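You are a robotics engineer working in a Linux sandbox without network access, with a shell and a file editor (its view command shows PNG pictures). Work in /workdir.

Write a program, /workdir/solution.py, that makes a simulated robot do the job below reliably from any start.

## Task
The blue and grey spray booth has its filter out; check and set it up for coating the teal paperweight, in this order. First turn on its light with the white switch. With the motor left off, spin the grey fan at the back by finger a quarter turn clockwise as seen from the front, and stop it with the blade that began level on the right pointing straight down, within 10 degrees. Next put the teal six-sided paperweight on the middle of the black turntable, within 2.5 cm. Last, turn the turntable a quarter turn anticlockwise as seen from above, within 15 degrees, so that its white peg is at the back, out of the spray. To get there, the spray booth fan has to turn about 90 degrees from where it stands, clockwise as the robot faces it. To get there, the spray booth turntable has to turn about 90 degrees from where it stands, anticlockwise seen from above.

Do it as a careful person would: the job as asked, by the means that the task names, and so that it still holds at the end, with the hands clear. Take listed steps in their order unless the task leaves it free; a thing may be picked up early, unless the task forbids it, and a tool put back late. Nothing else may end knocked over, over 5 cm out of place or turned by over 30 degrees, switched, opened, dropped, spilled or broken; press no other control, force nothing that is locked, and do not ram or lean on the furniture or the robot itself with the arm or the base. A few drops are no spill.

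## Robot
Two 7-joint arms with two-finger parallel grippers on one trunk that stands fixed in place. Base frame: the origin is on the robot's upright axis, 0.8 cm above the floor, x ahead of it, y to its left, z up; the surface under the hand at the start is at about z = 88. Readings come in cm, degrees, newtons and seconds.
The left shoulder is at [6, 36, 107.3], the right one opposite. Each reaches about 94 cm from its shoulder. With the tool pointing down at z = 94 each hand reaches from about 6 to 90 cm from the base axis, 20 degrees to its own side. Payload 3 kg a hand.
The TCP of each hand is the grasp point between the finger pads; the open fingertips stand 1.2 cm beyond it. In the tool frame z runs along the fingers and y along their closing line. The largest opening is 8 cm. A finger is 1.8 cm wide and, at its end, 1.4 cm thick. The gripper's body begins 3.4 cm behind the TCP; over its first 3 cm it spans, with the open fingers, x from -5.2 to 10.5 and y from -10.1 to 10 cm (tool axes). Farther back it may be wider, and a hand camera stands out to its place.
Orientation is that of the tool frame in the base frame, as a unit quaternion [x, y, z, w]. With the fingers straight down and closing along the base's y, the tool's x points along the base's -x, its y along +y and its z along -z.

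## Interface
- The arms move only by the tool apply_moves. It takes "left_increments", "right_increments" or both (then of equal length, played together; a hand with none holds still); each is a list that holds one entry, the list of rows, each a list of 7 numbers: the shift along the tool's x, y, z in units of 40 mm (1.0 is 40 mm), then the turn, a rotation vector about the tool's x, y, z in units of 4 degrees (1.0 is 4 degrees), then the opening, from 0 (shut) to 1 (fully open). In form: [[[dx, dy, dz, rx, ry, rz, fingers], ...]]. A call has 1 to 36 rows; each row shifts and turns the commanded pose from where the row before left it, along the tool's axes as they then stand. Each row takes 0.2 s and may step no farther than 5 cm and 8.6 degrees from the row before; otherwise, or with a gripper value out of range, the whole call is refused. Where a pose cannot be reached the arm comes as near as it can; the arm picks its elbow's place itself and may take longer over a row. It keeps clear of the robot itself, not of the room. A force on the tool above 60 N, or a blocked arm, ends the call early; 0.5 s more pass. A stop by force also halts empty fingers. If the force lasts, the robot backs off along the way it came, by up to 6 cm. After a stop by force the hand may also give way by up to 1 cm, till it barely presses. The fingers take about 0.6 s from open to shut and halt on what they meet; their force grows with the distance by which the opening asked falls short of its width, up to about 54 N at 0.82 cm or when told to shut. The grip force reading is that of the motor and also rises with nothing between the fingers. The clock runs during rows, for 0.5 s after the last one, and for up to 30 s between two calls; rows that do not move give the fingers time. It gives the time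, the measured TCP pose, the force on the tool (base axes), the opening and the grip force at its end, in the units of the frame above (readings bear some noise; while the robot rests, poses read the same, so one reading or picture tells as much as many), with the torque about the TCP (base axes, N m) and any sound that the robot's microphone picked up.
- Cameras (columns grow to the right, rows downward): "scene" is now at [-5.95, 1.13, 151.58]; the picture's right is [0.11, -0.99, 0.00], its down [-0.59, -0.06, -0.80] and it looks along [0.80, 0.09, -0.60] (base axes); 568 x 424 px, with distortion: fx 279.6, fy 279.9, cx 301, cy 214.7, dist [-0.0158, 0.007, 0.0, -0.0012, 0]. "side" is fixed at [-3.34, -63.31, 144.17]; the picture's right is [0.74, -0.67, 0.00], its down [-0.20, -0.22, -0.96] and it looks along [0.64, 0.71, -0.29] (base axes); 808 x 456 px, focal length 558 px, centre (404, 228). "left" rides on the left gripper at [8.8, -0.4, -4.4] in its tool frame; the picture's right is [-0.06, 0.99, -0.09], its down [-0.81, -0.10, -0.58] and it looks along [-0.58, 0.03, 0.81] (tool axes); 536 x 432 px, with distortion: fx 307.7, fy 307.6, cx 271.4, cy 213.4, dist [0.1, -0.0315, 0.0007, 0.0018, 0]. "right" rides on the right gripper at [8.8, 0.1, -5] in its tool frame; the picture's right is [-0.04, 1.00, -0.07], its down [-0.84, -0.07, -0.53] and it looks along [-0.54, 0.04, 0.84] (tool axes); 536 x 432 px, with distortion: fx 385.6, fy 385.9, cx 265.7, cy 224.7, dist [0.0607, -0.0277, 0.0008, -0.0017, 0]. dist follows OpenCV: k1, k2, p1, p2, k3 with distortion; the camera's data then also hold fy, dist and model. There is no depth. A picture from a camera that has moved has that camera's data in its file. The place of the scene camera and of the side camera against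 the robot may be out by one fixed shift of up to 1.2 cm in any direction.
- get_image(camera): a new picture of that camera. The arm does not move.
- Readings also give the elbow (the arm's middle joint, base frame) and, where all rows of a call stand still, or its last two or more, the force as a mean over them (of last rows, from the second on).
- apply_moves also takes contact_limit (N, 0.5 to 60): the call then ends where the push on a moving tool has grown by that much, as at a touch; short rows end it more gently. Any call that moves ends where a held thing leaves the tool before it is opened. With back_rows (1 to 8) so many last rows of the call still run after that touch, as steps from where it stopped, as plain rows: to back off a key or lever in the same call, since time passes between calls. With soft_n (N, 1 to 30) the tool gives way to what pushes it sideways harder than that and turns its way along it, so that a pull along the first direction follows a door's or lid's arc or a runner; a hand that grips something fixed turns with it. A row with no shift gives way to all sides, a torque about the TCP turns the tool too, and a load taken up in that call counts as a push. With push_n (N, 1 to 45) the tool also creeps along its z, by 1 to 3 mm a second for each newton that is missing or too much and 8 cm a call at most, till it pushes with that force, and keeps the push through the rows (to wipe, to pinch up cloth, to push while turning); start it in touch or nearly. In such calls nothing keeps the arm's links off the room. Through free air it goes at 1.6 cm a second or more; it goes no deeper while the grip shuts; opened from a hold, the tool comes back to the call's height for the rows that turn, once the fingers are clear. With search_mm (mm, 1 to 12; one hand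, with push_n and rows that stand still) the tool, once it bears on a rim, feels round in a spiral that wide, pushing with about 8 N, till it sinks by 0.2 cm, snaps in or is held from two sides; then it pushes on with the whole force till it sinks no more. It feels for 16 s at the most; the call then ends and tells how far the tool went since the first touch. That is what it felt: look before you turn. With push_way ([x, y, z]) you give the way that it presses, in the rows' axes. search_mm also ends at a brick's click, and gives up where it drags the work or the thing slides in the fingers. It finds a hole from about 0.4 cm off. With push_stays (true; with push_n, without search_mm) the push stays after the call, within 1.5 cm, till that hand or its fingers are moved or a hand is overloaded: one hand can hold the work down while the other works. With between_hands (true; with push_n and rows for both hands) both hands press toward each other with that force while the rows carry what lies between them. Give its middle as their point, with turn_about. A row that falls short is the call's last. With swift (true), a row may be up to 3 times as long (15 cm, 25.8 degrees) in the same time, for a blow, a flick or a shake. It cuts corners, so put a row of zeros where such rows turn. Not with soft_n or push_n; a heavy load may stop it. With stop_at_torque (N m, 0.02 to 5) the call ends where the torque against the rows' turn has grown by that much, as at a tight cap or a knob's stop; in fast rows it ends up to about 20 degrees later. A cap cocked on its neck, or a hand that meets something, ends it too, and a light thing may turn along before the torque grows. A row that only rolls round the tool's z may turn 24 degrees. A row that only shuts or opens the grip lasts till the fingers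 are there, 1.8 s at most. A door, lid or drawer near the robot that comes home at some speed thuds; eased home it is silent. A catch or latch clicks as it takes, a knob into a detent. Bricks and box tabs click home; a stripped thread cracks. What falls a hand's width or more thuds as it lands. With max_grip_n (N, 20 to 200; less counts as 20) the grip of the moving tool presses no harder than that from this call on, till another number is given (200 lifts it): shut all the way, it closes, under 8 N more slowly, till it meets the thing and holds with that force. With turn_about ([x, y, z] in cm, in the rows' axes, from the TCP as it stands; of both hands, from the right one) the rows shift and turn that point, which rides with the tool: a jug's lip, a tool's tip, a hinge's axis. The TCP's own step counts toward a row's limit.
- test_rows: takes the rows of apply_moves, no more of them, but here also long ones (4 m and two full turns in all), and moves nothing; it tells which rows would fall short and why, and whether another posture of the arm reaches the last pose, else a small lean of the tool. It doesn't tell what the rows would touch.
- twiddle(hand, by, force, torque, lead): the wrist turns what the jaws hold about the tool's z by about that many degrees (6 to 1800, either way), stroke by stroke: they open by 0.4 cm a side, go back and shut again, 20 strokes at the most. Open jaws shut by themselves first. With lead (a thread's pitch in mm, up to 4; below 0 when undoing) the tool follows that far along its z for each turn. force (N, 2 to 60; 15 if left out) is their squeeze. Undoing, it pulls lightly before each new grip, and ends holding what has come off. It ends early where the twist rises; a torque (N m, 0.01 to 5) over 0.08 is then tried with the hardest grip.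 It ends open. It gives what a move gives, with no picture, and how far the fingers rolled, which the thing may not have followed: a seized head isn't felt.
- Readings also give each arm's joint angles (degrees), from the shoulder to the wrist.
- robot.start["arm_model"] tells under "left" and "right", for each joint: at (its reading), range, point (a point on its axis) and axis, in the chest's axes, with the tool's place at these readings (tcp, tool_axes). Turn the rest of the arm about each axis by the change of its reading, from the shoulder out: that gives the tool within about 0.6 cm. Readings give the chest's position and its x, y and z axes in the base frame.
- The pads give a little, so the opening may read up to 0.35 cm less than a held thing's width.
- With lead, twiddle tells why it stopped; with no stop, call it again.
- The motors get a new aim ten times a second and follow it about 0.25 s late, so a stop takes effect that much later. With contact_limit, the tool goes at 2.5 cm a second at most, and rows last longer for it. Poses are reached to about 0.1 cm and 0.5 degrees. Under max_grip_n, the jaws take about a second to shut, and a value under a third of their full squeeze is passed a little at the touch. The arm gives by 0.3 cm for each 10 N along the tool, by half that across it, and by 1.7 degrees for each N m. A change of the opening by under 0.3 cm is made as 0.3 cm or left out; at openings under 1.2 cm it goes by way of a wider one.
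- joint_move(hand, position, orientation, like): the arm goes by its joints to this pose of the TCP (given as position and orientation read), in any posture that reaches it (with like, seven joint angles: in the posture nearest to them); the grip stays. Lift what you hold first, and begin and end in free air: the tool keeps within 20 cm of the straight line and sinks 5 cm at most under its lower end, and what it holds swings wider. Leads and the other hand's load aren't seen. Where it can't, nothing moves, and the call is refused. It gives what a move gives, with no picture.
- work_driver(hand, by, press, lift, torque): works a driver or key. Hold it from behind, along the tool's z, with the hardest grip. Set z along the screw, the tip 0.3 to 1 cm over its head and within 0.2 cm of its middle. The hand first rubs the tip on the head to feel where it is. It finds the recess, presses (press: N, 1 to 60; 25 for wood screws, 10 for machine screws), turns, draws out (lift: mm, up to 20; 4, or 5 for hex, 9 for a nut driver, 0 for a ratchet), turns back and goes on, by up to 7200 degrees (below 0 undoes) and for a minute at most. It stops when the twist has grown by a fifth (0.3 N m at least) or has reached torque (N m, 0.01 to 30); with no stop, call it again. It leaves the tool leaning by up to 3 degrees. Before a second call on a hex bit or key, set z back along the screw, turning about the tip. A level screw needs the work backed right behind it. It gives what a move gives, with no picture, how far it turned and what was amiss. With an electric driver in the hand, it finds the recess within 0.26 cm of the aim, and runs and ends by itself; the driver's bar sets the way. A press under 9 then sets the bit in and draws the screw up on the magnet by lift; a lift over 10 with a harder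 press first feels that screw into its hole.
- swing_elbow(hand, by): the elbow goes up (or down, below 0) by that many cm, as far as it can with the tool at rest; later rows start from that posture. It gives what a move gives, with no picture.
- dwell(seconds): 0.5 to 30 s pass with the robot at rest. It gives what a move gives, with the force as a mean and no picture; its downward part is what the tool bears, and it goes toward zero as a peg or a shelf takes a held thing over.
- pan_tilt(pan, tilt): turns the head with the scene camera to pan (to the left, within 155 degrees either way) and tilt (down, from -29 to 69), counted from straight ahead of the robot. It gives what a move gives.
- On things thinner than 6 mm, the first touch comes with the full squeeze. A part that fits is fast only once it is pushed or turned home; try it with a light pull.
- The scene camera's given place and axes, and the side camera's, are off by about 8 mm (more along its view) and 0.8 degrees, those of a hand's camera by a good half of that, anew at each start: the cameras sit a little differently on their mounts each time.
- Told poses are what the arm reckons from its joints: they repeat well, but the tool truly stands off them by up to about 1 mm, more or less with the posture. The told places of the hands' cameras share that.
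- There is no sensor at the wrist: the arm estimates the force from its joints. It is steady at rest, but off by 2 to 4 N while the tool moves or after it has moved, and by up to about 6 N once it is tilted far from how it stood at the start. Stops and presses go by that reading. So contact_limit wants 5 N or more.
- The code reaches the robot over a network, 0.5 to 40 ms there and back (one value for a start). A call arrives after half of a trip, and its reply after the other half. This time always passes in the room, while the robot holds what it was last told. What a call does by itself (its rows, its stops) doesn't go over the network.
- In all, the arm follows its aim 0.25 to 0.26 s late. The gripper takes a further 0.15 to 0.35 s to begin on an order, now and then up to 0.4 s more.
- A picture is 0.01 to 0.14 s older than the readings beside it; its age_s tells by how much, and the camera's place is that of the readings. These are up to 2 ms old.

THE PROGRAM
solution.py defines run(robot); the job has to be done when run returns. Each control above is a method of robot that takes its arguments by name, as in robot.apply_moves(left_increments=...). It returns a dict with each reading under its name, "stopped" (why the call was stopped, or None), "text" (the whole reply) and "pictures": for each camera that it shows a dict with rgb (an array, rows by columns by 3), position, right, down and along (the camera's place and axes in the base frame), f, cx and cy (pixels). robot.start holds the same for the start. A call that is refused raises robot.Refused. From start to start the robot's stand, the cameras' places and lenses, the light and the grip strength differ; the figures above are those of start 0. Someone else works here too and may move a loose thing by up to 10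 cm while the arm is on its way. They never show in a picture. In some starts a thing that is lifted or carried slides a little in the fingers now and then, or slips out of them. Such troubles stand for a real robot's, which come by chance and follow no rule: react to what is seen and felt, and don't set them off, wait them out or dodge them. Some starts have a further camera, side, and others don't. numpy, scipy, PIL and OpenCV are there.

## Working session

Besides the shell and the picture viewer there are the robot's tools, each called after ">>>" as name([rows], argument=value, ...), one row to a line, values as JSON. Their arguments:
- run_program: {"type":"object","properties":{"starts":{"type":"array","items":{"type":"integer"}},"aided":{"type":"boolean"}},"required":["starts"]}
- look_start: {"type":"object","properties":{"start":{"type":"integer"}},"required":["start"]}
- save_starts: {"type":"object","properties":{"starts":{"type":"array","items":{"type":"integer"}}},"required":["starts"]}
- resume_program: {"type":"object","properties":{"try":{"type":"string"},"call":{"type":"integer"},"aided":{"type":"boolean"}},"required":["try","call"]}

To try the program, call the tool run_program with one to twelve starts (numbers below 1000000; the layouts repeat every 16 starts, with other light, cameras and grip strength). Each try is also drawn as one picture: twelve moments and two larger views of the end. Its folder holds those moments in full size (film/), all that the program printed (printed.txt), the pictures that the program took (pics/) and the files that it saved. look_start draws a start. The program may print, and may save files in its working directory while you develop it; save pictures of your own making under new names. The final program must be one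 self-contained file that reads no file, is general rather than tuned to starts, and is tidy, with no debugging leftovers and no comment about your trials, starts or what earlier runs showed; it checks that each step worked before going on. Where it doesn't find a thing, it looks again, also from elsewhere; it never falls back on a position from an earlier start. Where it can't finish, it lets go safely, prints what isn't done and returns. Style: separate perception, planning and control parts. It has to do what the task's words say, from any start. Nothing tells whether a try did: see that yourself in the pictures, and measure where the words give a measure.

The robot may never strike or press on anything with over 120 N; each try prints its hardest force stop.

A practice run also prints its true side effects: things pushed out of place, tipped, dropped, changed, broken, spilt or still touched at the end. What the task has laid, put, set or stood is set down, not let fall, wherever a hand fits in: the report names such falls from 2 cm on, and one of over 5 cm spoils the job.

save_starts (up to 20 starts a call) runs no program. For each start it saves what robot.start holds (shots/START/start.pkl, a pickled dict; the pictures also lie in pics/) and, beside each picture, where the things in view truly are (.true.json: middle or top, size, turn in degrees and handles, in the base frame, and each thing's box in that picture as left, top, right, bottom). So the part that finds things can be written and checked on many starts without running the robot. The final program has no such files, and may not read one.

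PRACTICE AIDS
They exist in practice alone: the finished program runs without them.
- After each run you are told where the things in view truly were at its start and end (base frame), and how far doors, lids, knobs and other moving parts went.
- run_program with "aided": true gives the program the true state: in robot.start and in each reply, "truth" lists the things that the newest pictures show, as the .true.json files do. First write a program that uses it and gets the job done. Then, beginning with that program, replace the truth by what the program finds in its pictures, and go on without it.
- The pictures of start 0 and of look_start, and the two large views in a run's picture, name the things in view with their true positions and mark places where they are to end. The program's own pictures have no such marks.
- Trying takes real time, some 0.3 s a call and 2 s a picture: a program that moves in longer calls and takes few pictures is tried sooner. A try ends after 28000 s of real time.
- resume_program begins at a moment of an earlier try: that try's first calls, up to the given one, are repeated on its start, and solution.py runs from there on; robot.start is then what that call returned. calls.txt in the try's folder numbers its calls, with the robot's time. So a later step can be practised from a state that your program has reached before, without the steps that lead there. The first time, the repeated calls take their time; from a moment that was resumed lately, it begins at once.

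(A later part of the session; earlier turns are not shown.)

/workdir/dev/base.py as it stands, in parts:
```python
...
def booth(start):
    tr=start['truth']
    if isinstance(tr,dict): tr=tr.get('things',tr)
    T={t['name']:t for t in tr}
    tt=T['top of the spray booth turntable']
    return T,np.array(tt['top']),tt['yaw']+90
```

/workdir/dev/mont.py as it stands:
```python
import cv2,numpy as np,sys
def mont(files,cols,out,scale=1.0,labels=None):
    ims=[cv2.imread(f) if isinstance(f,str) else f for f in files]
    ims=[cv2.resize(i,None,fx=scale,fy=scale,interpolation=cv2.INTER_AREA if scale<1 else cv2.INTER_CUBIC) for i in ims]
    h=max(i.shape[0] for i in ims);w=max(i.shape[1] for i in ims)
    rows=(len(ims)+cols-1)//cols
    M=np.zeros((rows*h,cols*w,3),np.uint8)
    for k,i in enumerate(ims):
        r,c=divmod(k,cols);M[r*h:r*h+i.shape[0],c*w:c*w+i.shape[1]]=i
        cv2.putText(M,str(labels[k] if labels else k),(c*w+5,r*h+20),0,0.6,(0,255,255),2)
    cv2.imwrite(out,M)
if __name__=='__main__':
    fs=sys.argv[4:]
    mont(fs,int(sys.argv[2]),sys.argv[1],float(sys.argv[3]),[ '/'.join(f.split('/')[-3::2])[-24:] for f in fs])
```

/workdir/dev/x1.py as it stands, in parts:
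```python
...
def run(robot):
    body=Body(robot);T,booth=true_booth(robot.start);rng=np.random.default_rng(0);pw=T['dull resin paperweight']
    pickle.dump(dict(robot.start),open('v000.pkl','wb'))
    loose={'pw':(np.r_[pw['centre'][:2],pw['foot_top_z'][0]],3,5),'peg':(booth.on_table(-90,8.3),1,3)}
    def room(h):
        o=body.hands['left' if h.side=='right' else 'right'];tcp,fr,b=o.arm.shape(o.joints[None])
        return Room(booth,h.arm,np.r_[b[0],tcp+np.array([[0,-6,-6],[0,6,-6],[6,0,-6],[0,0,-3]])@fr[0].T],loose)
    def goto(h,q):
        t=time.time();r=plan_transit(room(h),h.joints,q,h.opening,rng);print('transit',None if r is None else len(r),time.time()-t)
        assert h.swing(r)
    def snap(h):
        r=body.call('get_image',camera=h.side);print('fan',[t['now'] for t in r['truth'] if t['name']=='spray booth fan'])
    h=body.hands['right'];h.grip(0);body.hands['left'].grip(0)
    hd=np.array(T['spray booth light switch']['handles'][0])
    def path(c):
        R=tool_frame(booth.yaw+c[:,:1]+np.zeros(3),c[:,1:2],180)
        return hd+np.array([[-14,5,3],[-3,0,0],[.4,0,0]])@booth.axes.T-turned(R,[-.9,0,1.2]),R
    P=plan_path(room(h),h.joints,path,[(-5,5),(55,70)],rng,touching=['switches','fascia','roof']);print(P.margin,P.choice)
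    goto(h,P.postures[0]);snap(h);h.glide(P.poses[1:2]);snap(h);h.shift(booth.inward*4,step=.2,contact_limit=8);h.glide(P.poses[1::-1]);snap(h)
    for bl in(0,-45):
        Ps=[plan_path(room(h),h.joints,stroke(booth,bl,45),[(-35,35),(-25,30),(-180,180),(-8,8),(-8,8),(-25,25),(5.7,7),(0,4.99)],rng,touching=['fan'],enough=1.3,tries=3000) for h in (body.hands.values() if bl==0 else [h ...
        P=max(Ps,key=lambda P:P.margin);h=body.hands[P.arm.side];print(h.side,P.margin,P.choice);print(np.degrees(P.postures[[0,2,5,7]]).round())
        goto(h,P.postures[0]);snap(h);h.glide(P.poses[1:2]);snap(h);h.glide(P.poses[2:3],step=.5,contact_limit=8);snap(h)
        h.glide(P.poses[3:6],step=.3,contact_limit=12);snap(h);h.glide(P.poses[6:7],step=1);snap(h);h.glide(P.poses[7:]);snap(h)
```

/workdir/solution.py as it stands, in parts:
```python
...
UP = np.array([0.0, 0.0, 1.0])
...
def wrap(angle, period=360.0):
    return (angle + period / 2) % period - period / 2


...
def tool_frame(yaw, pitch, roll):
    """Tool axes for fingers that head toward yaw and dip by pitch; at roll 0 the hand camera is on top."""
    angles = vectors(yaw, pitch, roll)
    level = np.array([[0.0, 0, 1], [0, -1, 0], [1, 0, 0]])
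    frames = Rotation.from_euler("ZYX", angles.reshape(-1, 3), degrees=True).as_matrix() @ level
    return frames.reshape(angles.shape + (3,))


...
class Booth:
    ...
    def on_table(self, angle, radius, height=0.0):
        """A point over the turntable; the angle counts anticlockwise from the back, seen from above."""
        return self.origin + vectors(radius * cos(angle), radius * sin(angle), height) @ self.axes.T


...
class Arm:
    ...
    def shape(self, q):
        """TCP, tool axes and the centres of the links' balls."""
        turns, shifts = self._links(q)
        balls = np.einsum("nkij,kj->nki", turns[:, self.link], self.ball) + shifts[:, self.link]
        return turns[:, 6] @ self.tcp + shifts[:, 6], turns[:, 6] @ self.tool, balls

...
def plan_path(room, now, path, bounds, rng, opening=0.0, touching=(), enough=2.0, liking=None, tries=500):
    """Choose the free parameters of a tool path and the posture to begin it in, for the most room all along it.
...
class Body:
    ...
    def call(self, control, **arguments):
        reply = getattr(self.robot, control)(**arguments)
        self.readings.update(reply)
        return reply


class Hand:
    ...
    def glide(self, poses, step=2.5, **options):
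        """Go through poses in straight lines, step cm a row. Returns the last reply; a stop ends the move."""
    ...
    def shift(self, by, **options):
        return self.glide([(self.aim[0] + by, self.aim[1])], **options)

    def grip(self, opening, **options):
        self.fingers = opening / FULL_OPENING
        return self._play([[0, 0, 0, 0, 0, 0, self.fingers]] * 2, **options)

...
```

>>> run_program(starts=[0,6], aided=true)

```text
start 0: the program ran to its end; ended at 61 s after 39 calls; force stops 0; side effects: none; picture: runs/005_start0/film.png
truly, at the start (base frame, cm): spray booth light switch middle [58.5, -17.6, 126.3], turned to -0.0 degrees (shut 0.0, open 24.0); spray booth fan middle [87.6, 0.6, 107.6], turned to -0.0 degrees (shut 0.0, open 360.0); dull resin paperweight middle [41.9, 0.5, 90.4], turned 91.0 degrees; top of the spray booth turntable top [65.2, 0.1, 90.5], turned -89.0 degrees; spray booth turntable middle [65.2, 0.0, 90.0], turned to 0.0 degrees (shut 0.0, open 360.0); spray booth fan switch middle [58.4, -12.7, 126.3], turned to -0.0 degrees (shut 0.0, open 24.0); can of gold spray paint button middle [43.5, 31.0, 106.3], slid to -0.0 (shut 0.0, open 0.3); can of clear sealer button middle [60.4, 28.7, 106.3], slid to -0.0 (shut 0.0, open 0.3)
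truly, at the end (base frame, cm): spray booth light switch middle [58.5, -17.6, 126.4], turned to 24.0 degrees (shut 0.0, open 24.0); spray booth fan middle [87.6, 0.6, 107.6], turned to 97.8 degrees (shut 0.0, open 360.0); dull resin paperweight middle [41.9, 0.5, 90.4], turned 91.0 degrees; top of the spray booth turntable top [65.2, 0.1, 90.5], turned -89.0 degrees; spray booth turntable middle [65.2, 0.0, 90.0], turned to 0.0 degrees (shut 0.0, open 360.0); spray booth fan switch middle [58.4, -12.7, 126.3], turned to -0.0 degrees (shut 0.0, open 24.0); can of clear sealer button middle [60.4, 28.7, 106.3], slid to -0.0 (shut 0.0, open 0.3); can of clear sealer middle [60.4, 28.7, 96.6], turned -57.0 degrees; paint bottle middle [92.2, -26.0, 93.0], turned -48.0 degrees; can of gold spray paint button middle [43.5, 31.0, 106.3], slid to -0.0 (shut 0.0, open 0.3)
truly, parts that move: spray booth light switch turns from 0 (shut) to 24 (open) degrees: -0 at the start, -0 to 24 on the way, 24 at the end; spray booth fan turns from 0 (shut) to 360 (open) degrees: -0 at the start, -0 to 97.8 on the way, 97.8 at the end; spray booth turntable turns from 0 (shut) to 360 (open) degrees: 0 at the start, 0 to 0 on the way, 0 at the end; spray booth fan switch turns from 0 (shut) to 24 (open) degrees: -0 at the start, -0 to -0 on the way, -0 at the end; can of gold spray paint button slides from 0 (shut) to 3 (open) mm: -0 at the start, -0 to -0 on the way, -0 at the end; can of clear sealer button slides from 0 (shut) to 3 (open) mm: -0 at the start, -0 to -0 on the way, -0 at the end; machine counter acrylics drawer slides from 0 (shut) to 389 (open) mm: 0 at the start, 0 to 0 on the way, 0 at the end
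[ 0.09 11.17 88.94  3.11 -1.35  0.    6.02  3.57]
[[  22.   28.   16.  104. -122.   48.   43.]
 [  19.   53.   15.   64. -117.   36.   25.]
 [  20.   55.   16.   57. -120.   31.   23.]
 [  25.   27.   14.  101. -126.   44.   43.]]
transit 3 0.2843024730682373
    12 jm right [ 18. -29.  14. 137. -10.  60.  21.] dev [-0. -0.  0.  0.  0. -0. -0.] 0.1cm t 25.4  
    13 jm right [ 24. -16.  12. 142. -20.  66.  17.] dev [-1.  0.  1. -0.  0.  0. -0.] 0.1cm t 26.5  
    14 jm right [ 20.  -2.  16. 129. -54.  60.  26.] dev [-4.  0.  4. -0.  0.  0. -0.] 0.4cm t 28.1  
    15 jm right [ 22.  13.  15. 117. -88.  54.  35.] dev [-1.  0.  1. -0. -0.  0.  0.] 0.2cm t 29.6  
    16 jm right [  23.   28.   15.  104. -122.   48.   43.] dev [ 1.  0. -1. -0.  0. -0. -0.] 0.1cm t 31.1  
fan [-0.0]
    18 mv right [81.6, 2.49, 102.26] [  20.   44.   14.   78. -120.   40.   33.] F [-1.2, 1.9, -0.1] op 0.0 t 32.7   []
fan [-0.0]
    20 mv right [86.15, 2.46, 102.26] [  20.   53.   14.   64. -116.   36.   25.] F [-0.9, 1.5, -0.6] op 0.0 t 35.3   []
fan [1.9]
    22 mv right [86.09, 6.05, 105.91] [  21.   54.   14.   58. -119.   30.   24.] F [0.2, 3.2, -1.5] op 0.0 t 39.9   []
fan [54.0]
    24 mv right [81.5, 5.95, 105.9] [  22.   44.   13.   74. -124.   35.   33.] F [0.2, 3.1, -1.3] op 0.0 t 41.4   []
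fan [54.0]
    26 mv right [70.57, 5.78, 105.84] [  26.   27.   14.  101. -126.   44.   43.] F [0.8, 2.6, -0.8] op 0.0 t 43.0   []
fan [54.0]
right 1.3 [ -1.   -14.18  59.64  -2.91  -4.01  -7.1    6.53   2.76]
[[  37.   23.    2.  105. -138.   59.   34.]
 [  30.   49.    1.   62. -138.   42.   27.]
 [  32.   45.   -5.   72. -140.   53.   19.]
 [  41.   21.   -5.  111. -139.   69.   23.]]
transit 2 0.02848052978515625
    28 jm right [  37.   23.    2.  105. -138.   59.   34.] dev [-0. -0.  0.  0. -0. -0.  0.] 0.1cm t 48.9  
fan [54.0]
    30 mv right [81.64, 4.64, 112.26] [  32.   40.    1.   78. -139.   48.   30.] F [-1.4, 2.4, -0.4] op 0.0 t 50.5   []
fan [54.0]
    32 mv right [86.12, 4.78, 112.23] [  29.   49.    1.   63. -138.   42.   26.] F [-1.7, 3.0, -0.8] op 0.0 t 53.0   []
fan [54.0]
    34 mv right [86.36, -0.65, 113.58] [  32.   45.   -5.   72. -141.   53.   19.] F [-1.2, 2.9, -0.8] op 0.0 t 57.8   []
fan [97.8]
    36 mv right [81.77, -0.74, 113.62] [  34.   36.   -5.   86. -141.   58.   22.] F [0.2, 2.7, -1.3] op 0.0 t 59.4   []
fan [97.8]
    38 mv right [70.78, -0.9, 113.6] [  40.   21.   -4.  111. -139.   70.   23.] F [-0.2, 3.7, -1.1] op 0.0 t 61.0   []
fan [97.8]

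start 6: the program crashed; ended at 20 s after 15 calls; force stops 0; side effects: none; picture: runs/005_start6/film.png
truly, at the start (base frame, cm): spray booth light switch middle [48.7, -31.9, 108.9], turned to -0.0 degrees (shut 0.0, open 24.0); spray booth fan middle [74.6, -12.0, 92.8], turned to -0.0 degrees (shut 0.0, open 360.0); dull resin paperweight middle [31.3, -16.4, 78.0], turned 97.0 degrees; top of the spray booth turntable top [53.4, -14.6, 78.0], turned -83.0 degrees; spray booth turntable middle [53.4, -14.7, 77.6], turned to 0.0 degrees (shut 0.0, open 360.0); spray booth fan switch middle [48.1, -27.4, 108.9], turned to -0.0 degrees (shut 0.0, open 24.0); can of clear sealer button middle [42.6, 18.0, 91.6], slid to -0.0 (shut 0.0, open 0.3); can of gold spray paint button middle [29.7, 10.9, 91.6], slid to -0.0 (shut 0.0, open 0.3)
truly, at the end (base frame, cm): spray booth light switch middle [48.7, -31.9, 109.0], turned to 24.0 degrees (shut 0.0, open 24.0); spray booth fan middle [74.6, -12.0, 92.8], turned to -0.0 degrees (shut 0.0, open 360.0); dull resin paperweight middle [31.3, -16.4, 78.0], turned 97.0 degrees; top of the spray booth turntable top [53.4, -14.6, 78.0], turned -83.0 degrees; spray booth turntable middle [53.4, -14.7, 77.6], turned to 0.0 degrees (shut 0.0, open 360.0); spray booth fan switch middle [48.1, -27.4, 108.9], turned to -0.0 degrees (shut 0.0, open 24.0); can of clear sealer button middle [42.6, 18.0, 91.6], slid to -0.0 (shut 0.0, open 0.3); can of gold spray paint button middle [29.7, 10.9, 91.6], slid to -0.0 (shut 0.0, open 0.3)
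truly, parts that move: spray booth light switch turns from 0 (shut) to 24 (open) degrees: -0 at the start, -0 to 24 on the way, 24 at the end; spray booth fan turns from 0 (shut) to 360 (open) degrees: -0 at the start, -0 to -0 on the way, -0 at the end; spray booth turntable turns from 0 (shut) to 360 (open) degrees: 0 at the start, 0 to 0 on the way, 0 at the end; spray booth fan switch turns from 0 (shut) to 24 (open) degrees: -0 at the start, -0 to -0 on the way, -0 at the end; can of clear sealer button slides from 0 (shut) to 3 (open) mm: -0 at the start, -0 to -0 on the way, -0 at the end; can of gold spray paint button slides from 0 (shut) to 3 (open) mm: -0 at the start, -0 to -0 on the way, -0 at the end
    1 mv right [45.11, -53.13, 124.21] [-19. -24.  -4. 118.  -1.  86. -22.] F [0.0, 0.0, 0.0] op 0.0 t 1.8   []
    2 mv left [48.54, 0.38, 128.04] [34.  1.  6. 87. -0. 92. 40.] F [0.0, -0.1, 0.3] op 0.0 t 3.3   []
1.8174080073195154 [-5. 70.]
transit 4 0.028252840042114258
    3 jm right [ -7. -32.  -6. 123.  -9.  86.  -9.] dev [-0. -0.  0. -0.  0. -0. -0.] 0.2cm t 5.1  
    4 jm right [  5. -41.  -8. 129. -16.  87.   5.] dev [-1. -0.  1.  0.  0. -0. -0.] 0.3cm t 6.1  
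    5 jm right [ 16. -48. -10. 134. -23.  87.  18.] dev [-2.  1.  1. -0.  1. -0. -1.] 1.0cm t 7.2  
    6 jm right [ 27. -54. -15. 140. -30.  90.  24.] dev [-3.  1.  1.  0.  1. -1. -1.] 1.2cm t 8.2  
    7 jm right [ 36. -59. -20. 145. -38.  92.  31.] dev [-3.  1.  2.  0.  2. -2. -2.] 1.7cm t 9.2  
    8 jm right [ 60. -75. -28. 153. -46.  96.  48.] dev [ 4. -2. -1. -0. -2.  3.  2.] 2.3cm t 10.6  
    9 jm right [ 70. -84. -31. 162. -48.  90.  57.] dev [-3.  2.  1.  0.  2. -3. -2.] 2.3cm t 11.8  
fan [-0.0]
    11 mv right [43.97, -32.43, 110.27] [ 73. -75. -51. 152. -64.  80.  51.] F [-1.7, -0.7, 1.3] op 0.0 t 13.3   []
fan [-0.0]
    13 mv right [46.97, -32.0, 110.46] [ 77. -71. -54. 148. -66.  78.  51.] F [-0.8, 0.3, 2.9] op 0.0 t 17.6 stopped in row 19 (right hand): the force on the tool changed by as much as was asked; the commanded pose now  click []
    14 mv right [32.5, -28.79, 113.26] [ 70. -84. -31. 162. -48.  89.  57.] F [1.2, -0.9, 1.9] op 0.0 t 19.5   []
fan [-0.0]
left 1.100993104024944 [  2.92   9.   -65.17   3.83   1.74  16.     5.76   4.78]
[[ 87.  56. -39.  91. -81.  47.  43.]
 [ 66.  70. -38.  63. -78.  38.  33.]
 [ 66.  67. -35.  70. -75.  43.  -0.]
 [ 85.  54. -35.  95. -77.  51.  10.]]
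transit None 5.2606072425842285
Traceback (most recent call last):
  File "solution.py", line 521, in run
    goto(h,P.postures[0]);snap(h);h.glide(P.poses[1:2]);snap(h);h.glide(P.poses[2:3],step=.5,contact_limit=8);snap(h)
    ~~~~^^^^^^^^^^^^^^^^^
  File "solution.py", line 508, in goto
    assert h.swing(r)
           ~~~~~~~^^^
  File "solution.py", line 451, in swing
    for begin, end in zip(route, route[1:]):
                                 ~~~~~^^^^
TypeError: 'NoneType' object is not subscriptable
```

```bash
cd /workdir; python3 dev/mont.py dev/m1.png 4 0.8 $(ls runs/005_start0/pics/*.png | grep -v 000_ | tail -12)
```

```text
(no output)
```

View /workdir/dev/m1.png

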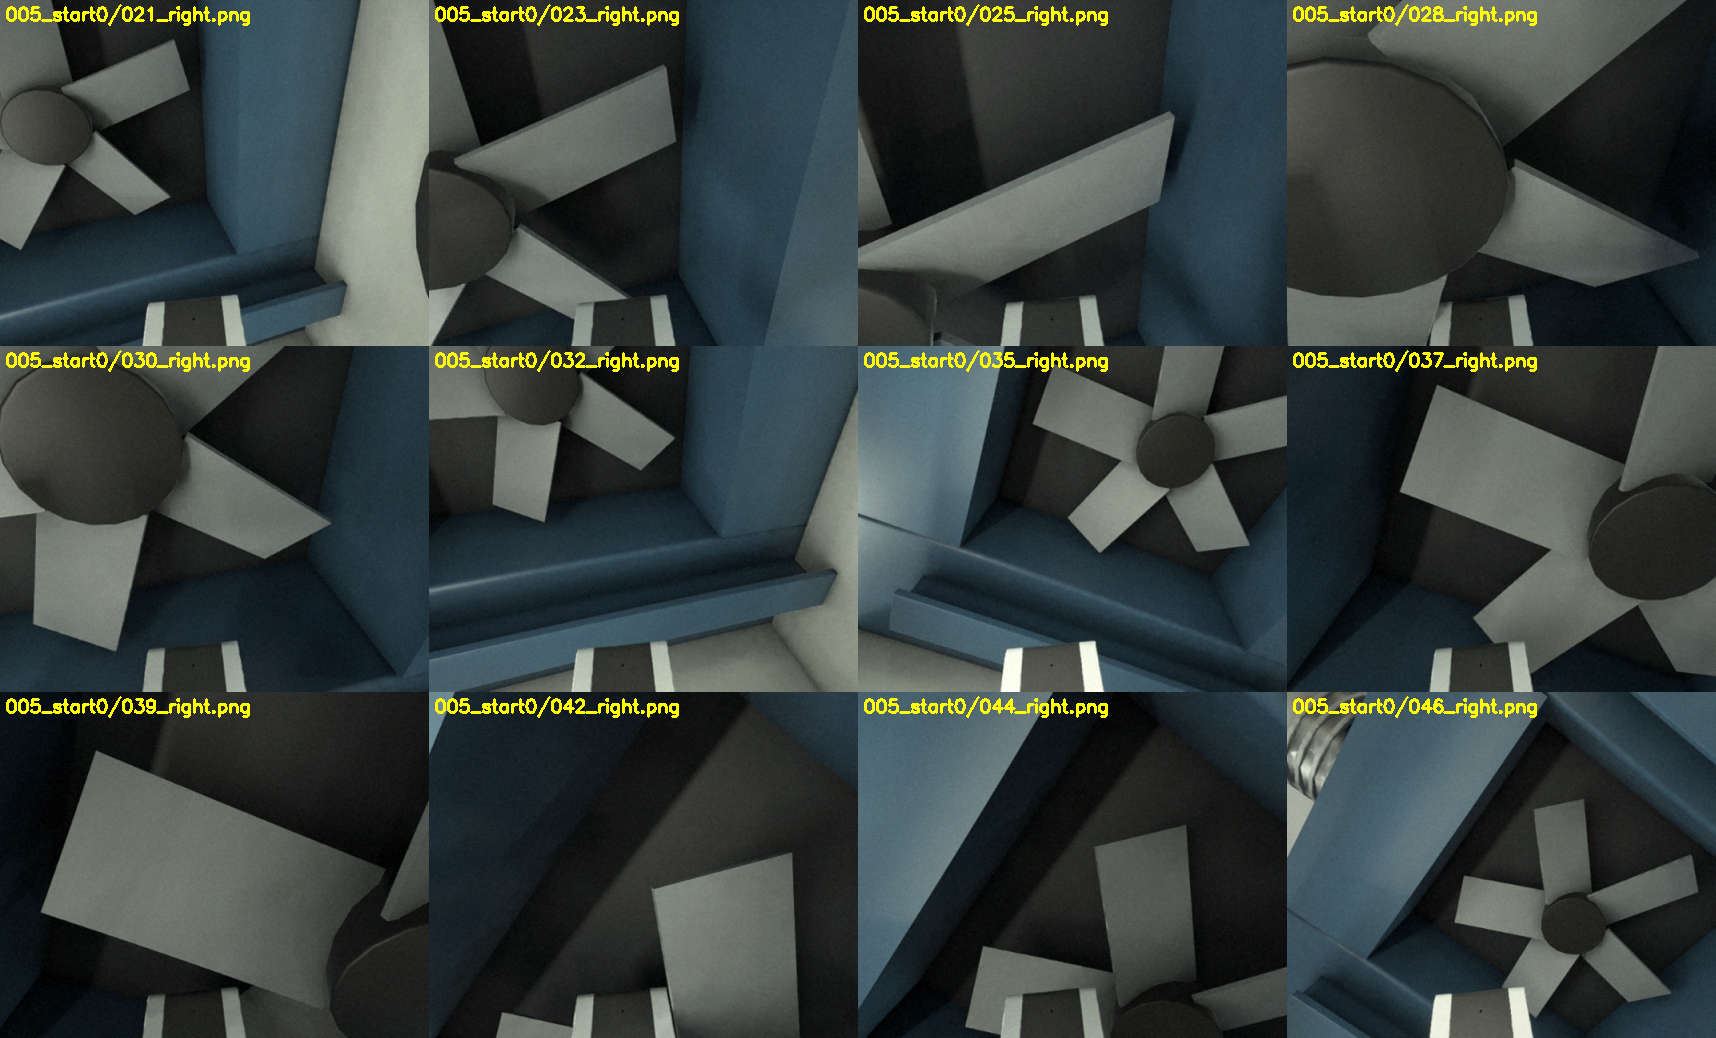

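```bash
cd /workdir; python3 - <<'E'
s=open('dev/x1.py').read()
s=s.replace("""    hd=np.array""","""    PARK=np.radians([-20,-35,0,90,0,120,0]);goto(body.hands['left'],PARK)
    hd=np.array""")
s=s.replace("""    for bl in(0,-45):""","""    goto(h,PARK);body.call('get_image',camera='scene')
    for bl in(0,-45):""").replace("2.8/r","3.2/r")
s+='''
    if h.side=='left': goto(h,PARK)
    h=body.hands['right']
    foot=loose.pop('pw')[0];ht=pw['size'][2];fy=wrap(pw['yaw']-90,60)
    def path(c):
        y0=fy+60*np.round(c[:,:1]);f=np.array([0,0,0,0,.5,1,1,1]);R=tool_frame(y0+(booth.yaw+c[:,1:2]-y0)*f,c[:,2:3],180*np.round(c[:,3:4]))
        g=foot+UP*(ht-1.5);e=booth.origin+UP*(ht-1.5)
        P=np.array([g+10*UP,g+4*UP,g,g+3.7*UP,(g+e)/2+2.5*UP,e+1.2*UP,e,e+5*UP-6*booth.inward])
        return np.broadcast_to(P,R.shape[:-1]),R
    P=plan_path(room(h),h.joints,path,[(-1.4,1.4),(-45,45),(35,80),(0,1)],rng,opening=8,touching=['bench','turntable']);print('pw',P.margin,P.choice)
    goto(h,P.postures[0]);h.grip(8);snap(h);h.glide(P.poses[1:2]);snap(h);h.glide(P.poses[2:3],step=1);snap(h);h.grip(0,max_grip_n=40);h.glide(P.poses[3:6],step=1.5);snap(h)
    h.shift(-2*UP,step=.2,contact_limit=5);h.grip(8);snap(h);h.glide(P.poses[7:]);snap(h);h.grip(0)
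    loose['pw']=(booth.origin,3,ht)
    def path(c):
        f=np.array([0,0,0,.17,.33,.5,.67,.83,1,1]);R=tool_frame(booth.yaw+c[:,:1]+c[:,1:2]*(f-.5),c[:,2:3],c[:,3:4])
        return booth.on_table(c[:,4:5]+90*f,7.3*booth.scale[0],np.array([10,1.5,0,0,0,0,0,0,0,10]))-1.2*R[...,2]+.6*UP,R
    P=plan_path(room(h),h.joints,path,[(-40,40),(0,90),(35,75),(-.1,.1),(110,175)],rng,touching=['floor','turntable'],liking=lambda c:c[:,1]/200);print('tt',P.margin,P.choice)
    goto(h,P.postures[0]);snap(h);h.glide(P.poses[1:2]);h.shift(-2.5*UP,step=.2,contact_limit=5);dz=h.aim[0]-P.poses[2][0];print(dz)
    h.glide([(p+dz,R) for p,R in P.poses[3:9]],step=.5,push_n=8,push_way=(h.aim[1].T@-UP).tolist());h.glide(P.poses[9:]);snap(h)
    goto(h,PARK);body.call('get_image',camera='scene')
'''
open('dev/x1.py','w').write(s)
E
cat >> dev/dbg.py <<'E'
import atexit;atexit.register(lambda:print('.'+' '*3000+'.'))
E
cat src/{a,b,d,e}_*.py dev/dbg.py dev/x1.py > solution.py
```

```text
(no output)
```

>>> run_program(starts=[6,12,7,14], aided=true)

```text
start 6: the program did not end by itself; ended at 33 s after 26 calls; force stops 0; side effects: none; picture: runs/006_start6/film.png
truly, at the start (base frame, cm): spray booth light switch middle [48.7, -31.9, 108.9], turned to -0.0 degrees (shut 0.0, open 24.0); spray booth fan middle [74.6, -12.0, 92.8], turned to -0.0 degrees (shut 0.0, open 360.0); dull resin paperweight middle [31.3, -16.4, 78.0], turned 97.0 degrees; top of the spray booth turntable top [53.4, -14.6, 78.0], turned -83.0 degrees; spray booth turntable middle [53.4, -14.7, 77.6], turned to 0.0 degrees (shut 0.0, open 360.0); spray booth fan switch middle [48.1, -27.4, 108.9], turned to -0.0 degrees (shut 0.0, open 24.0); can of clear sealer button middle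 [42.6, 18.0, 91.6], slid to -0.0 (shut 0.0, open 0.3); can of gold spray paint button middle [29.7, 10.9, 91.6], slid to -0.0 (shut 0.0, open 0.3)
truly, at the end (base frame, cm): spray booth light switch middle [48.7, -31.9, 109.0], turned to 24.0 degrees (shut 0.0, open 24.0); spray booth fan middle [74.6, -12.0, 92.8], turned to -0.0 degrees (shut 0.0, open 360.0); dull resin paperweight middle [31.3, -16.4, 78.0], turned 97.0 degrees; top of the spray booth turntable top [53.4, -14.6, 78.0], turned -83.0 degrees; spray booth turntable middle [53.4, -14.7, 77.6], turned to 0.0 degrees (shut 0.0, open 360.0); travel tumbler middle [69.1, 49.0, 140.7], turned -6.0 degrees
truly, parts that move: spray booth light switch turns from 0 (shut) to 24 (open) degrees: -0 at the start, -0 to 24 on the way, 24 at the end; spray booth fan turns from 0 (shut) to 360 (open) degrees: -0 at the start, -0 to -0 on the way, -0 at the end; spray booth turntable turns from 0 (shut) to 360 (open) degrees: 0 at the start, 0 to 0 on the way, 0 at the end; spray booth fan switch turns from 0 (shut) to 24 (open) degrees: -0 at the start, -0 to -0 on the way, -0 at the end; can of clear sealer button slides from 0 (shut) to 3 (open) mm: -0 at the start, -0 to -0 on the way, -0 at the end; can of gold spray paint button slides from 0 (shut) to 3 (open) mm: -0 at the start, -0 to -0 on the way, -0 at the end
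  -4. 118.  -1.  86. -22.] F [0.0, 0.0, 0.1] op 0.0 t 1.8   []
    2 mv left [48.54, 0.38, 128.04] [34.  1.  6. 87. -0. 92. 40.] F [0.0, 0.0, 0.2] op 0.0 t 3.3   []
transit 3 0.08037734031677246
    3 jm left [ 25. -12.  11.  83.  -2. 100.  31.] dev [-0.  0.  0. -0.  0.  0. -0.] 0.3cm t 5.2  
    4 jm left [ 10. -20.   7.  85.  -2. 106.  21.] dev [-0. -0.  0. -0.  0.  0. -0.] 0.1cm t 7.1  
    5 jm left [ -5. -27.   3.  88.  -1. 113.  10.] dev [ 0. -0. -0.  0.  0. -0.  0.] 0.1cm t 8.3  
    6 jm left [-19. -35.  -0.  90.  -0. 120.   0.] dev [ 1.  0. -0.  0. -0.  0.  0.] 0.2cm t 10.2  
1.8175350040736016 [-5. 70.]
transit 4 0.030432939529418945
    7 jm right [ -2. -35.  -8. 126. -11.  86.  -4.] dev [-0. -0.  0.  0.  0. -0.  0.] 0.1cm t 12.1  
    8 jm right [ 15. -47. -14. 134. -22.  87.  14.] dev [ 0.  0. -0. -0. -0.  0.  0.] 0.1cm t 13.3  
    9 jm right [ 29. -57. -17. 142. -28.  87.  28.] dev [-3.  1.  2.  0.  2. -1. -2.] 1.4cm t 14.4  
    10 jm right [ 44. -66. -22. 150. -35.  87.  44.] dev [-4.  1.  2.  0.  2. -2. -2.] 2.2cm t 15.6  
    11 jm right [ 64. -78. -29. 155. -46.  93.  54.] dev [ 3. -2. -1. -0. -2.  2.  2.] 2.0cm t 16.9  
    12 jm right [ 70. -84. -31. 162. -48.  89.  57.] dev [-3.  2.  1.  1.  2. -3. -2.] 2.2cm t 17.8  
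fan [-0.0]
    14 mv right [43.95, -32.39, 110.33] [ 73. -75. -51. 152. -64.  80.  51.] F [-0.5, 1.2, 2.2] op 0.0 t 19.4   []
fan [-0.0]
    16 mv right [47.01, -31.93, 110.36] [ 77. -71. -54. 148. -66.  78.  51.] F [-0.7, 0.7, 1.6] op 0.0 t 23.6 stopped in row 18 (right hand): the force on the tool changed by as much as was asked; the commanded pose now  click []
    17 mv right [32.43, -28.87, 113.34] [ 69. -84. -30. 162. -48.  89.  57.] F [-1.0, -1.4, 1.7] op 0.0 t 25.5   []
fan [-0.0]
transit 4 0.031220436096191406
    19 jm right [ 55. -77. -24. 156. -37.  89.  47.] dev [-4.  2.  2.  1.  2. -3. -3.] 2.7cm t 26.7  
    20 jm right [ 50. -73. -20. 149. -32.  95.  43.] dev [ 0. -0. -0. -0. -0.  0.  0.] 0.3cm t 27.7  
    21 jm right [ 30. -64. -14. 136. -25. 103.  32.] dev [-3.  0.  1.  0.  1. -1. -2.] 1.3cm t 28.9  
    22 jm right [ 16. -57.  -9. 122. -21. 112.  25.] dev [-0. -0.  0.  0.  0. -0. -0.] 0.1cm t 30.1  
    23 jm right [  2. -49.  -6. 112. -14. 115.  16.] dev [-1.  0.  1.  0.  0. -0. -1.] 0.6cm t 31.2  
    24 jm right [ -8. -42.  -3. 101.  -7. 118.   8.] dev [-0. -0.  0. -0.  0.  0. -0.] 0.1cm t 32.2  
    25 jm right [-19. -35.  -0.  90.  -0. 120.   0.] dev [ 1. -0. -0.  0. -0. -0.  0.] 0.2cm t 33.3

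start 12: the program crashed; ended at 23 s after 18 calls; force stops 0; side effects: none; picture: runs/006_start12/film.png
truly, at the start (base frame, cm): spray booth light switch middle [58.9, -26.0, 139.7], turned to -0.0 degrees (shut 0.0, open 24.0); spray booth fan middle [93.3, -10.7, 119.3], turned to 0.0 degrees (shut 0.0, open 360.0); dull resin paperweight middle [43.6, -3.9, 100.4], turned 83.0 degrees; top of the spray booth turntable top [68.9, -7.8, 100.5], turned -97.0 degrees; spray booth turntable middle [68.9, -8.0, 100.0], turned to 0.0 degrees (shut 0.0, open 360.0); spray booth fan switch middle [59.5, -20.7, 139.7], turned to -0.0 degrees (shut 0.0, open 24.0); can of gold spray paint button middle [51.8, 27.8, 117.8], slid to -0.0 (shut 0.0, open 0.3)
truly, at the end (base frame, cm): spray booth light switch middle [58.9, -26.0, 139.9], turned to 24.0 degrees (shut 0.0, open 24.0); spray booth fan middle [93.3, -10.7, 119.3], turned to 0.0 degrees (shut 0.0, open 360.0); dull resin paperweight middle [43.6, -3.9, 100.4], turned 83.0 degrees; top of the spray booth turntable top [68.9, -7.8, 100.5], turned -97.0 degrees; spray booth turntable middle [68.9, -8.0, 100.0], turned to 0.0 degrees (shut 0.0, open 360.0); spray booth fan switch middle [59.5, -20.7, 139.7], turned to -0.0 degrees (shut 0.0, open 24.0); can of gold spray paint button middle [51.8, 27.8, 117.8], slid to -0.0 (shut 0.0, open 0.3)
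truly, parts that move: spray booth light switch turns from 0 (shut) to 24 (open) degrees: -0 at the start, -0 to 24 on the way, 24 at the end; spray booth fan turns from 0 (shut) to 360 (open) degrees: 0 at the start, 0 to 0 on the way, 0 at the end; spray booth turntable turns from 0 (shut) to 360 (open) degrees: 0 at the start, 0 to 0 on the way, 0 at the end; spray booth fan switch turns from 0 (shut) to 24 (open) degrees: -0 at the start, -0 to -0 on the way, -0 at the end; can of gold spray paint button slides from 0 (shut) to 3 (open) mm: -0 at the start, -0 to -0 on the way, -0 at the end; can of clear sealer button slides from 0 (shut) to 3 (open) mm: -0 at the start, -0 to -0 on the way, -0 at the end
                                                                                                                                                                                                                                                                                                                                                                                                                                                                                                                                                                                                                                                                                                                                                                                                                                                                                                                                                                                                                                                                                                                                                                                                                                                                                                                                                                                                                                                                                                                                                                                                                                                                                                                                               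                                                                                                                                                                                                                                                                                                                                                                                                                                                                                                                                                                                                                                                                                                                                                                                                                                                   .

start 7: the program did not end by itself; ended at 22 s after 17 calls; force stops 0; side effects: none; picture: runs/006_start7/film.png
truly, at the start (base frame, cm): spray booth light switch middle [56.3, -15.7, 120.2], turned to -0.0 degrees (shut 0.0, open 24.0); spray booth fan middle [85.5, 5.6, 102.7], turned to -0.0 degrees (shut 0.0, open 360.0); dull resin paperweight middle [37.4, 2.1, 86.3], turned 95.0 degrees; top of the spray booth turntable top [62.0, 3.4, 86.5], turned -85.0 degrees; spray booth turntable middle [62.0, 3.3, 86.1], turned to 0.0 degrees (shut 0.0, open 360.0); spray booth fan switch middle [55.8, -10.6, 120.2], turned to -0.0 degrees (shut 0.0, open 24.0); can of gold spray paint button middle [38.3, 34.3, 101.4], slid to -0.0 (shut 0.0, open 0.3)
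truly, at the end (base frame, cm): spray booth light switch middle [56.3, -15.7, 120.3], turned to 24.0 degrees (shut 0.0, open 24.0); spray booth fan middle [85.5, 5.6, 102.7], turned to -0.0 degrees (shut 0.0, open 360.0); dull resin paperweight middle [37.4, 2.1, 86.3], turned 95.0 degrees; top of the spray booth turntable top [62.0, 3.4, 86.5], turned -85.0 degrees; spray booth turntable middle [62.0, 3.3, 86.1], turned to 0.0 degrees (shut 0.0, open 360.0)
truly, parts that move: spray booth light switch turns from 0 (shut) to 24 (open) degrees: -0 at the start, -0 to 24 on the way, 24 at the end; spray booth fan turns from 0 (shut) to 360 (open) degrees: -0 at the start, -0 to -0 on the way, -0 at the end; spray booth turntable turns from 0 (shut) to 360 (open) degrees: 0 at the start, 0 to 0 on the way, 0 at the end; spray booth fan switch turns from 0 (shut) to 24 (open) degrees: -0 at the start, -0 to -0 on the way, -0 at the end; can of gold spray paint button slides from 0 (shut) to 3 (open) mm: -0 at the start, -0 to -0 on the way, -0 at the end; can of clear sealer button slides from 0 (shut) to 3 (open) mm: -0 at the start, -0 to -0 on the way, -0 at the end
    1 mv right [42.88, -22.73, 139.78] [  8. -20.   8.  90.   3. 110.  17.] F [0.2, -0.2, -0.3] op 0.0 t 1.8   []
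    2 mv left [39.72, 10.36, 139.09] [ 25. -15.   9.  87.   2. 108.  35.] F [0.0, 0.0, 0.0] op 0.0 t 3.5   []
transit 2 0.060611724853515625
    3 jm left [ 10. -22.   6.  88.   2. 112.  23.] dev [-0. -0. -0.  0.  0. -0.  0.] 0.2cm t 4.7  
    4 jm left [ -4. -28.   3.  89.   0. 116.  12.] dev [ 0.  0. -0. -0. -0.  0.  0.] 0.2cm t 6.5  
    5 jm left [-19. -35.  -0.  90.   0. 120.   0.] dev [ 1. -0. -0.  0.  0. -0.  0.] 0.2cm t 7.7  
2.0 [-5. 70.]
transit 2 0.027386188507080078
    6 jm right [ 10. -29.  14. 111.   2.  88.  24.] dev [-2. -0.  1.  0.  1. -0. -1.] 0.5cm t 9.7  
    7 jm right [ 16. -38.  18. 132.   1.  67.  32.] dev [-0. -0.  0.  0.  0. -0. -0.] 0.1cm t 11.0  
fan [-0.0]
    9 mv right [51.58, -16.06, 121.76] [ 11. -23.  13. 126.  -3.  58.  25.] F [0.1, 0.1, 0.0] op 0.0 t 12.5   []
fan [-0.0]
    11 mv right [54.53, -15.75, 121.7] [ 10. -18.  14. 122.  -4.  57.  25.] F [1.2, 0.4, 0.9] op 0.0 t 16.4 stopped in row 17 (right hand): the force on the tool changed by as much as was asked; the commanded pose now  click []
    12 mv right [40.13, -12.08, 124.67] [ 15. -38.  18. 132.   1.  67.  32.] F [1.5, -0.7, 1.0] op 0.0 t 18.4   []
fan [-0.0]
transit 2 0.028423070907592773
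    14 jm right [  4. -37.  12. 118.   1.  85.  21.] dev [ 0. -0. -0.  0.  0. -0.  0.] 0.1cm t 19.5  
    15 jm right [ -8. -36.   6. 104.   0. 102.  11.] dev [ 1. -0. -0.  0. -0. -0.  0.] 0.2cm t 20.8  
    16 jm right [-19. -35.  -0.  90.  -0. 120.   0.] dev [ 1. -0. -0.  0. -0. -0.  0.] 0.3cm t 21.9

start 14: the program crashed; ended at 119 s after 80 calls; force stops 0; side effects: none; picture: runs/006_start14/film.png
truly, at the start (base frame, cm): spray booth light switch middle [66.5, -32.3, 122.7], turned to -0.0 degrees (shut 0.0, open 24.0); spray booth fan middle [93.6, -13.9, 104.6], turned to -0.0 degrees (shut 0.0, open 360.0); dull resin paperweight middle [50.0, -15.7, 87.7], turned 94.0 degrees; top of the spray booth turntable top [72.3, -15.2, 87.9], turned -86.0 degrees; spray booth turntable middle [72.3, -15.3, 87.5], turned to 0.0 degrees (shut 0.0, open 360.0); spray booth fan switch middle [66.2, -27.7, 122.7], turned to -0.0 degrees (shut 0.0, open 24.0); can of gold spray paint button middle [50.5, 13.2, 103.3], slid to -0.0 (shut 0.0, open 0.3); can of clear sealer button middle [68.8, 10.0, 103.3], slid to -0.0 (shut 0.0, open 0.3); can of gold spray paint middle [50.5, 13.2, 93.9], turned -85.0 degrees
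truly, at the end (base frame, cm): spray booth light switch middle [66.5, -32.3, 122.7], turned to 0.2 degrees (shut 0.0, open 24.0); spray booth fan middle [93.6, -13.9, 104.6], turned to 94.9 degrees (shut 0.0, open 360.0); dull resin paperweight middle [72.2, -15.4, 90.1], turned -158.0 degrees; top of the spray booth turntable top [72.3, -15.2, 87.9], turned 2.0 degrees; spray booth turntable middle [72.4, -15.2, 87.5], turned to 88.1 degrees (shut 0.0, open 360.0); spray booth fan switch middle [66.2, -27.7, 122.7], turned to -0.0 degrees (shut 0.0, open 24.0); can of clear sealer button middle [68.8, 10.0, 103.3], slid to -0.0 (shut 0.0, open 0.3); can of clear sealer middle [68.8, 10.0, 93.9], turned -76.0 degrees; paint bottle middle [98.2, -39.3, 90.4], turned -110.0 degrees; can of gold spray paint button middle [50.5, 13.2, 103.3], slid to -0.0 (shut 0.0, open 0.3); can of gold spray paint middle [50.5, 13.2, 93.9], turned -85.0 degrees; machine counter acrylics drawer middle [62.6, 7.4, 71.0], slid to 0.0 (shut 0.0, open 37.1); vinyl squeegee middle [92.7, -48.8, 85.8], turned -47.0 degrees
truly, parts that move: spray booth light switch turns from 0 (shut) to 24 (open) degrees: -0 at the start, -0 to 0.2 on the way, 0.2 at the end; spray booth fan turns from 0 (shut) to 360 (open) degrees: -0 at the start, -0 to 94.9 on the way, 94.9 at the end; spray booth turntable turns from 0 (shut) to 360 (open) degrees: 0 at the start, -2.3 to 88.1 on the way, 88.1 at the end; spray booth fan switch turns from 0 (shut) to 24 (open) degrees: -0 at the start, -0 to -0 on the way, -0 at the end; can of gold spray paint button slides from 0 (shut) to 3 (open) mm: -0 at the start, -0 to -0 on the way, -0 at the end; can of clear sealer button slides from 0 (shut) to 3 (open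) mm: -0 at the start, -0 to -0 on the way, -0 at the end; machine counter acrylics drawer slides from 0 (shut) to 371 (open) mm: 0 at the start, 0 to 0 on the way, 0 at the end; machine counter clay drawer slides from 0 (shut) to 371 (open) mm: 0 at the start, 0 to 0 on the way, 0 at the end
                                                                                                                                                                                                                                                                                                                                                                                                                                                                                                                                                                                                                                                                                                                                                                                                                                                                                                                                                                                                                                                                                                                                                                                                                                                                                                                                                                                                                                                                                                                                                                                                                                                                                                                                                                                                                                                                                                                                                                                                                                                                                                                                                                                          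                                                                                                                                                                                                                                                                                                                                                                                                        .
```

```bash
cd /workdir; free -m; cat /sys/fs/cgroup/memory.max /sys/fs/cgroup/memory.events 2>/dev/null; grep -v ' jm ' runs/006_start12/printed.txt | cut -c1-180 | tail -22 | head -9; echo;  grep -v ' jm ' runs/006_start14/printed.txt | grep -v '^fan\|^ \[\|^\[\[' | sed 's/stopped in row.*now/STOP/' | cut -c1-160 | head -52 | tail -48
```

```text
               total        used        free      shared  buff/cache   available
Mem:            3983         338        3466          13         395        3645
Swap:              0           0           0
right 1.3 [ -6.86  14.71 112.88   4.91  -5.43 -10.15   5.83   3.8 ]
[[  18.   22.   12.   96.  -92.   46.   51.]
 [  15.   53.   13.   50.  -83.   43.   28.]
 [  17.   54.    9.   45.  -95.   32.   16.]
 [  27.   22.    2.   94. -108.   40.   41.]]
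transit None 10.068669080734253
Traceback (most recent call last):

transit 2 0.029090404510498047
    10 mv right [61.73, -32.74, 124.23] [  3. -12.   0. 113.   0.  59.  -1.] F [0.0, 0.4, -0.3] op 0.0 t 13.5   []
    12 mv right [64.85, -32.51, 124.11] [  3.  -7.   0. 108.   0.  59.  -1.] F [0.4, 0.4, -1.7] op 0.0 t 17.6 STOP  click []
    13 mv right [50.42, -28.46, 127.23] [  5. -31.   4. 126.   1.  65.   5.] F [1.5, 2.9, 1.3] op 0.0 t 19.5   []
transit 2 0.031578779220581055
right 1.3 [  -6.93    9.73 -115.18    2.02    2.1    -6.22    5.8     4.94]
transit 4 1.1676392555236816
    27 mv right [87.93, -18.82, 101.67] [   8.   41.    7.   82. -143.   32. -144.] F [1.8, 0.0, 2.2] op 0.0 t 44.4   []
    29 mv right [92.55, -18.5, 101.65] [   8.   51.    6.   65. -138.   26. -151.] F [3.8, 0.7, 2.2] op 0.0 t 47.7   []
    31 mv right [92.32, -14.35, 98.93] [  11.   56.    4.   60. -132.   20. -167.] F [2.9, 0.1, 0.6] op 0.0 t 51.8   []
    33 mv right [87.67, -14.64, 99.02] [  11.   45.    5.   78. -141.   26. -157.] F [3.0, 0.6, 2.2] op 0.0 t 53.5   []
    35 mv right [76.73, -15.48, 98.97] [  14.   27.    5.  108. -147.   37. -147.] F [3.3, 0.4, 2.6] op 0.0 t 55.0   []
right 1.3 [ -11.62    9.96 -114.88    5.73    3.9    -0.71    6.24    0.67]
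transit 2 0.03170180320739746
    39 mv right [88.11, -19.98, 103.89] [  10.   40.    5.   83. -132.   38. -156.] F [1.8, 1.2, 1.6] op 0.0 t 62.4   []
    41 mv right [92.62, -19.59, 103.87] [   9.   49.    6.   68. -127.   34. -163.] F [2.2, 0.0, 1.7] op 0.0 t 65.0   []
    43 mv right [92.44, -16.81, 99.37] [   6.   55.    8.   61. -132.   19. -166.] F [3.5, 0.1, 3.8] op 0.0 t 69.5   []
    45 mv right [87.89, -17.14, 99.38] [   7.   44.    8.   78. -140.   24. -155.] F [3.2, -0.4, 1.3] op 0.0 t 71.0   []
    47 mv right [76.95, -17.92, 99.37] [   7.   26.   10.  108. -147.   35. -144.] F [3.8, 0.4, 2.7] op 0.0 t 72.5   []
pw 2.0 [ -0.92 -45.    46.12   0.08]
transit 3 0.03176403045654297
    53 mv right [49.99, -15.73, 98.24] [ 23.   0.  15. 136. -52.  61. -52.] F [2.0, 1.4, 1.3] op 8.01 t 81.3   []
    55 mv right [49.96, -15.69, 92.28] [ 23.   8.  14. 136. -58.  57. -45.] F [1.4, 0.4, -0.3] op 8.01 t 82.5   []
    57 mv right [49.98, -15.68, 88.25] [ 28.  13.   9. 136. -61.  55. -40.] F [2.0, 0.9, -0.8] op 8.01 t 84.0   []
    59 mv right [49.98, -15.68, 88.25] [ 28.  13.   9. 136. -61.  55. -40.] F [2.2, 0.9, -0.9] op 4.6 t 85.8   []
    60 mv right [72.26, -15.18, 91.85] [ 20.  31.   4. 103. -66.  46. -67.] F [2.3, 0.9, 0.2] op 4.6 t 90.1   []
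    62 mv right [72.3, -15.13, 90.65] [ 20.  32.   4. 103. -67.  45. -66.] F [1.3, -0.5, 0.2] op 4.6 t 92.6 STOP   []
    63 mv right [72.3, -15.13, 90.65] [ 20.  32.   4. 103. -67.  45. -66.] F [1.5, -0.6, -0.1] op 7.99 t 93.9   []
    65 mv right [66.32, -15.66, 95.7] [ 21.  19.   5. 116. -66.  46. -65.] F [2.0, 0.4, 0.0] op 7.99 t 95.2   []
    67 mv right [66.24, -15.66, 95.71] [ 20.  19.   6. 116. -65.  46. -66.] F [0.4, -0.9, 0.2] op 0.0 t 97.2   []
tt 2.0 [  1.45  82.85  53.83   0.09 129.89]
transit 4 0.2341921329498291
    76 mv right [66.96, -9.76, 90.92] [ -29.   62.   76.  107. -101.   83.  -65.] F [2.5, -0.1, 0.0] op 0.0 t 108.7   []
    77 mv right [67.02, -9.75, 89.45] [ -29.   64.   74.  107. -102.   83.  -64.] F [-0.4, 0.6, 0.0] op 0.0 t 111.3 STOP   []
[ 0.09  0.04 -0.02]
    78 mv right [66.88, -20.51, 89.46] [ -61.   67.   71.  120.  -86.   26. -168.] F [-0.3, 0.1, 7.3] op 0.0 t 117.4   []
    79 mv right [66.73, -20.59, 99.15] [ -67.   63.   83.  123.  -74.   34. -173.] F [1.6, 1.3, 0.6] op 0.0 t 118.9   []
transit None 9.139203310012817
Traceback (most recent call last):
  File "solution.py", line 545, in run
    goto(h,PARK);body.call('get_image',camera='scene')
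    ~~~~^^^^^^^^
  File "solution.py", line 509, in goto
    assert h.swing(r)
```

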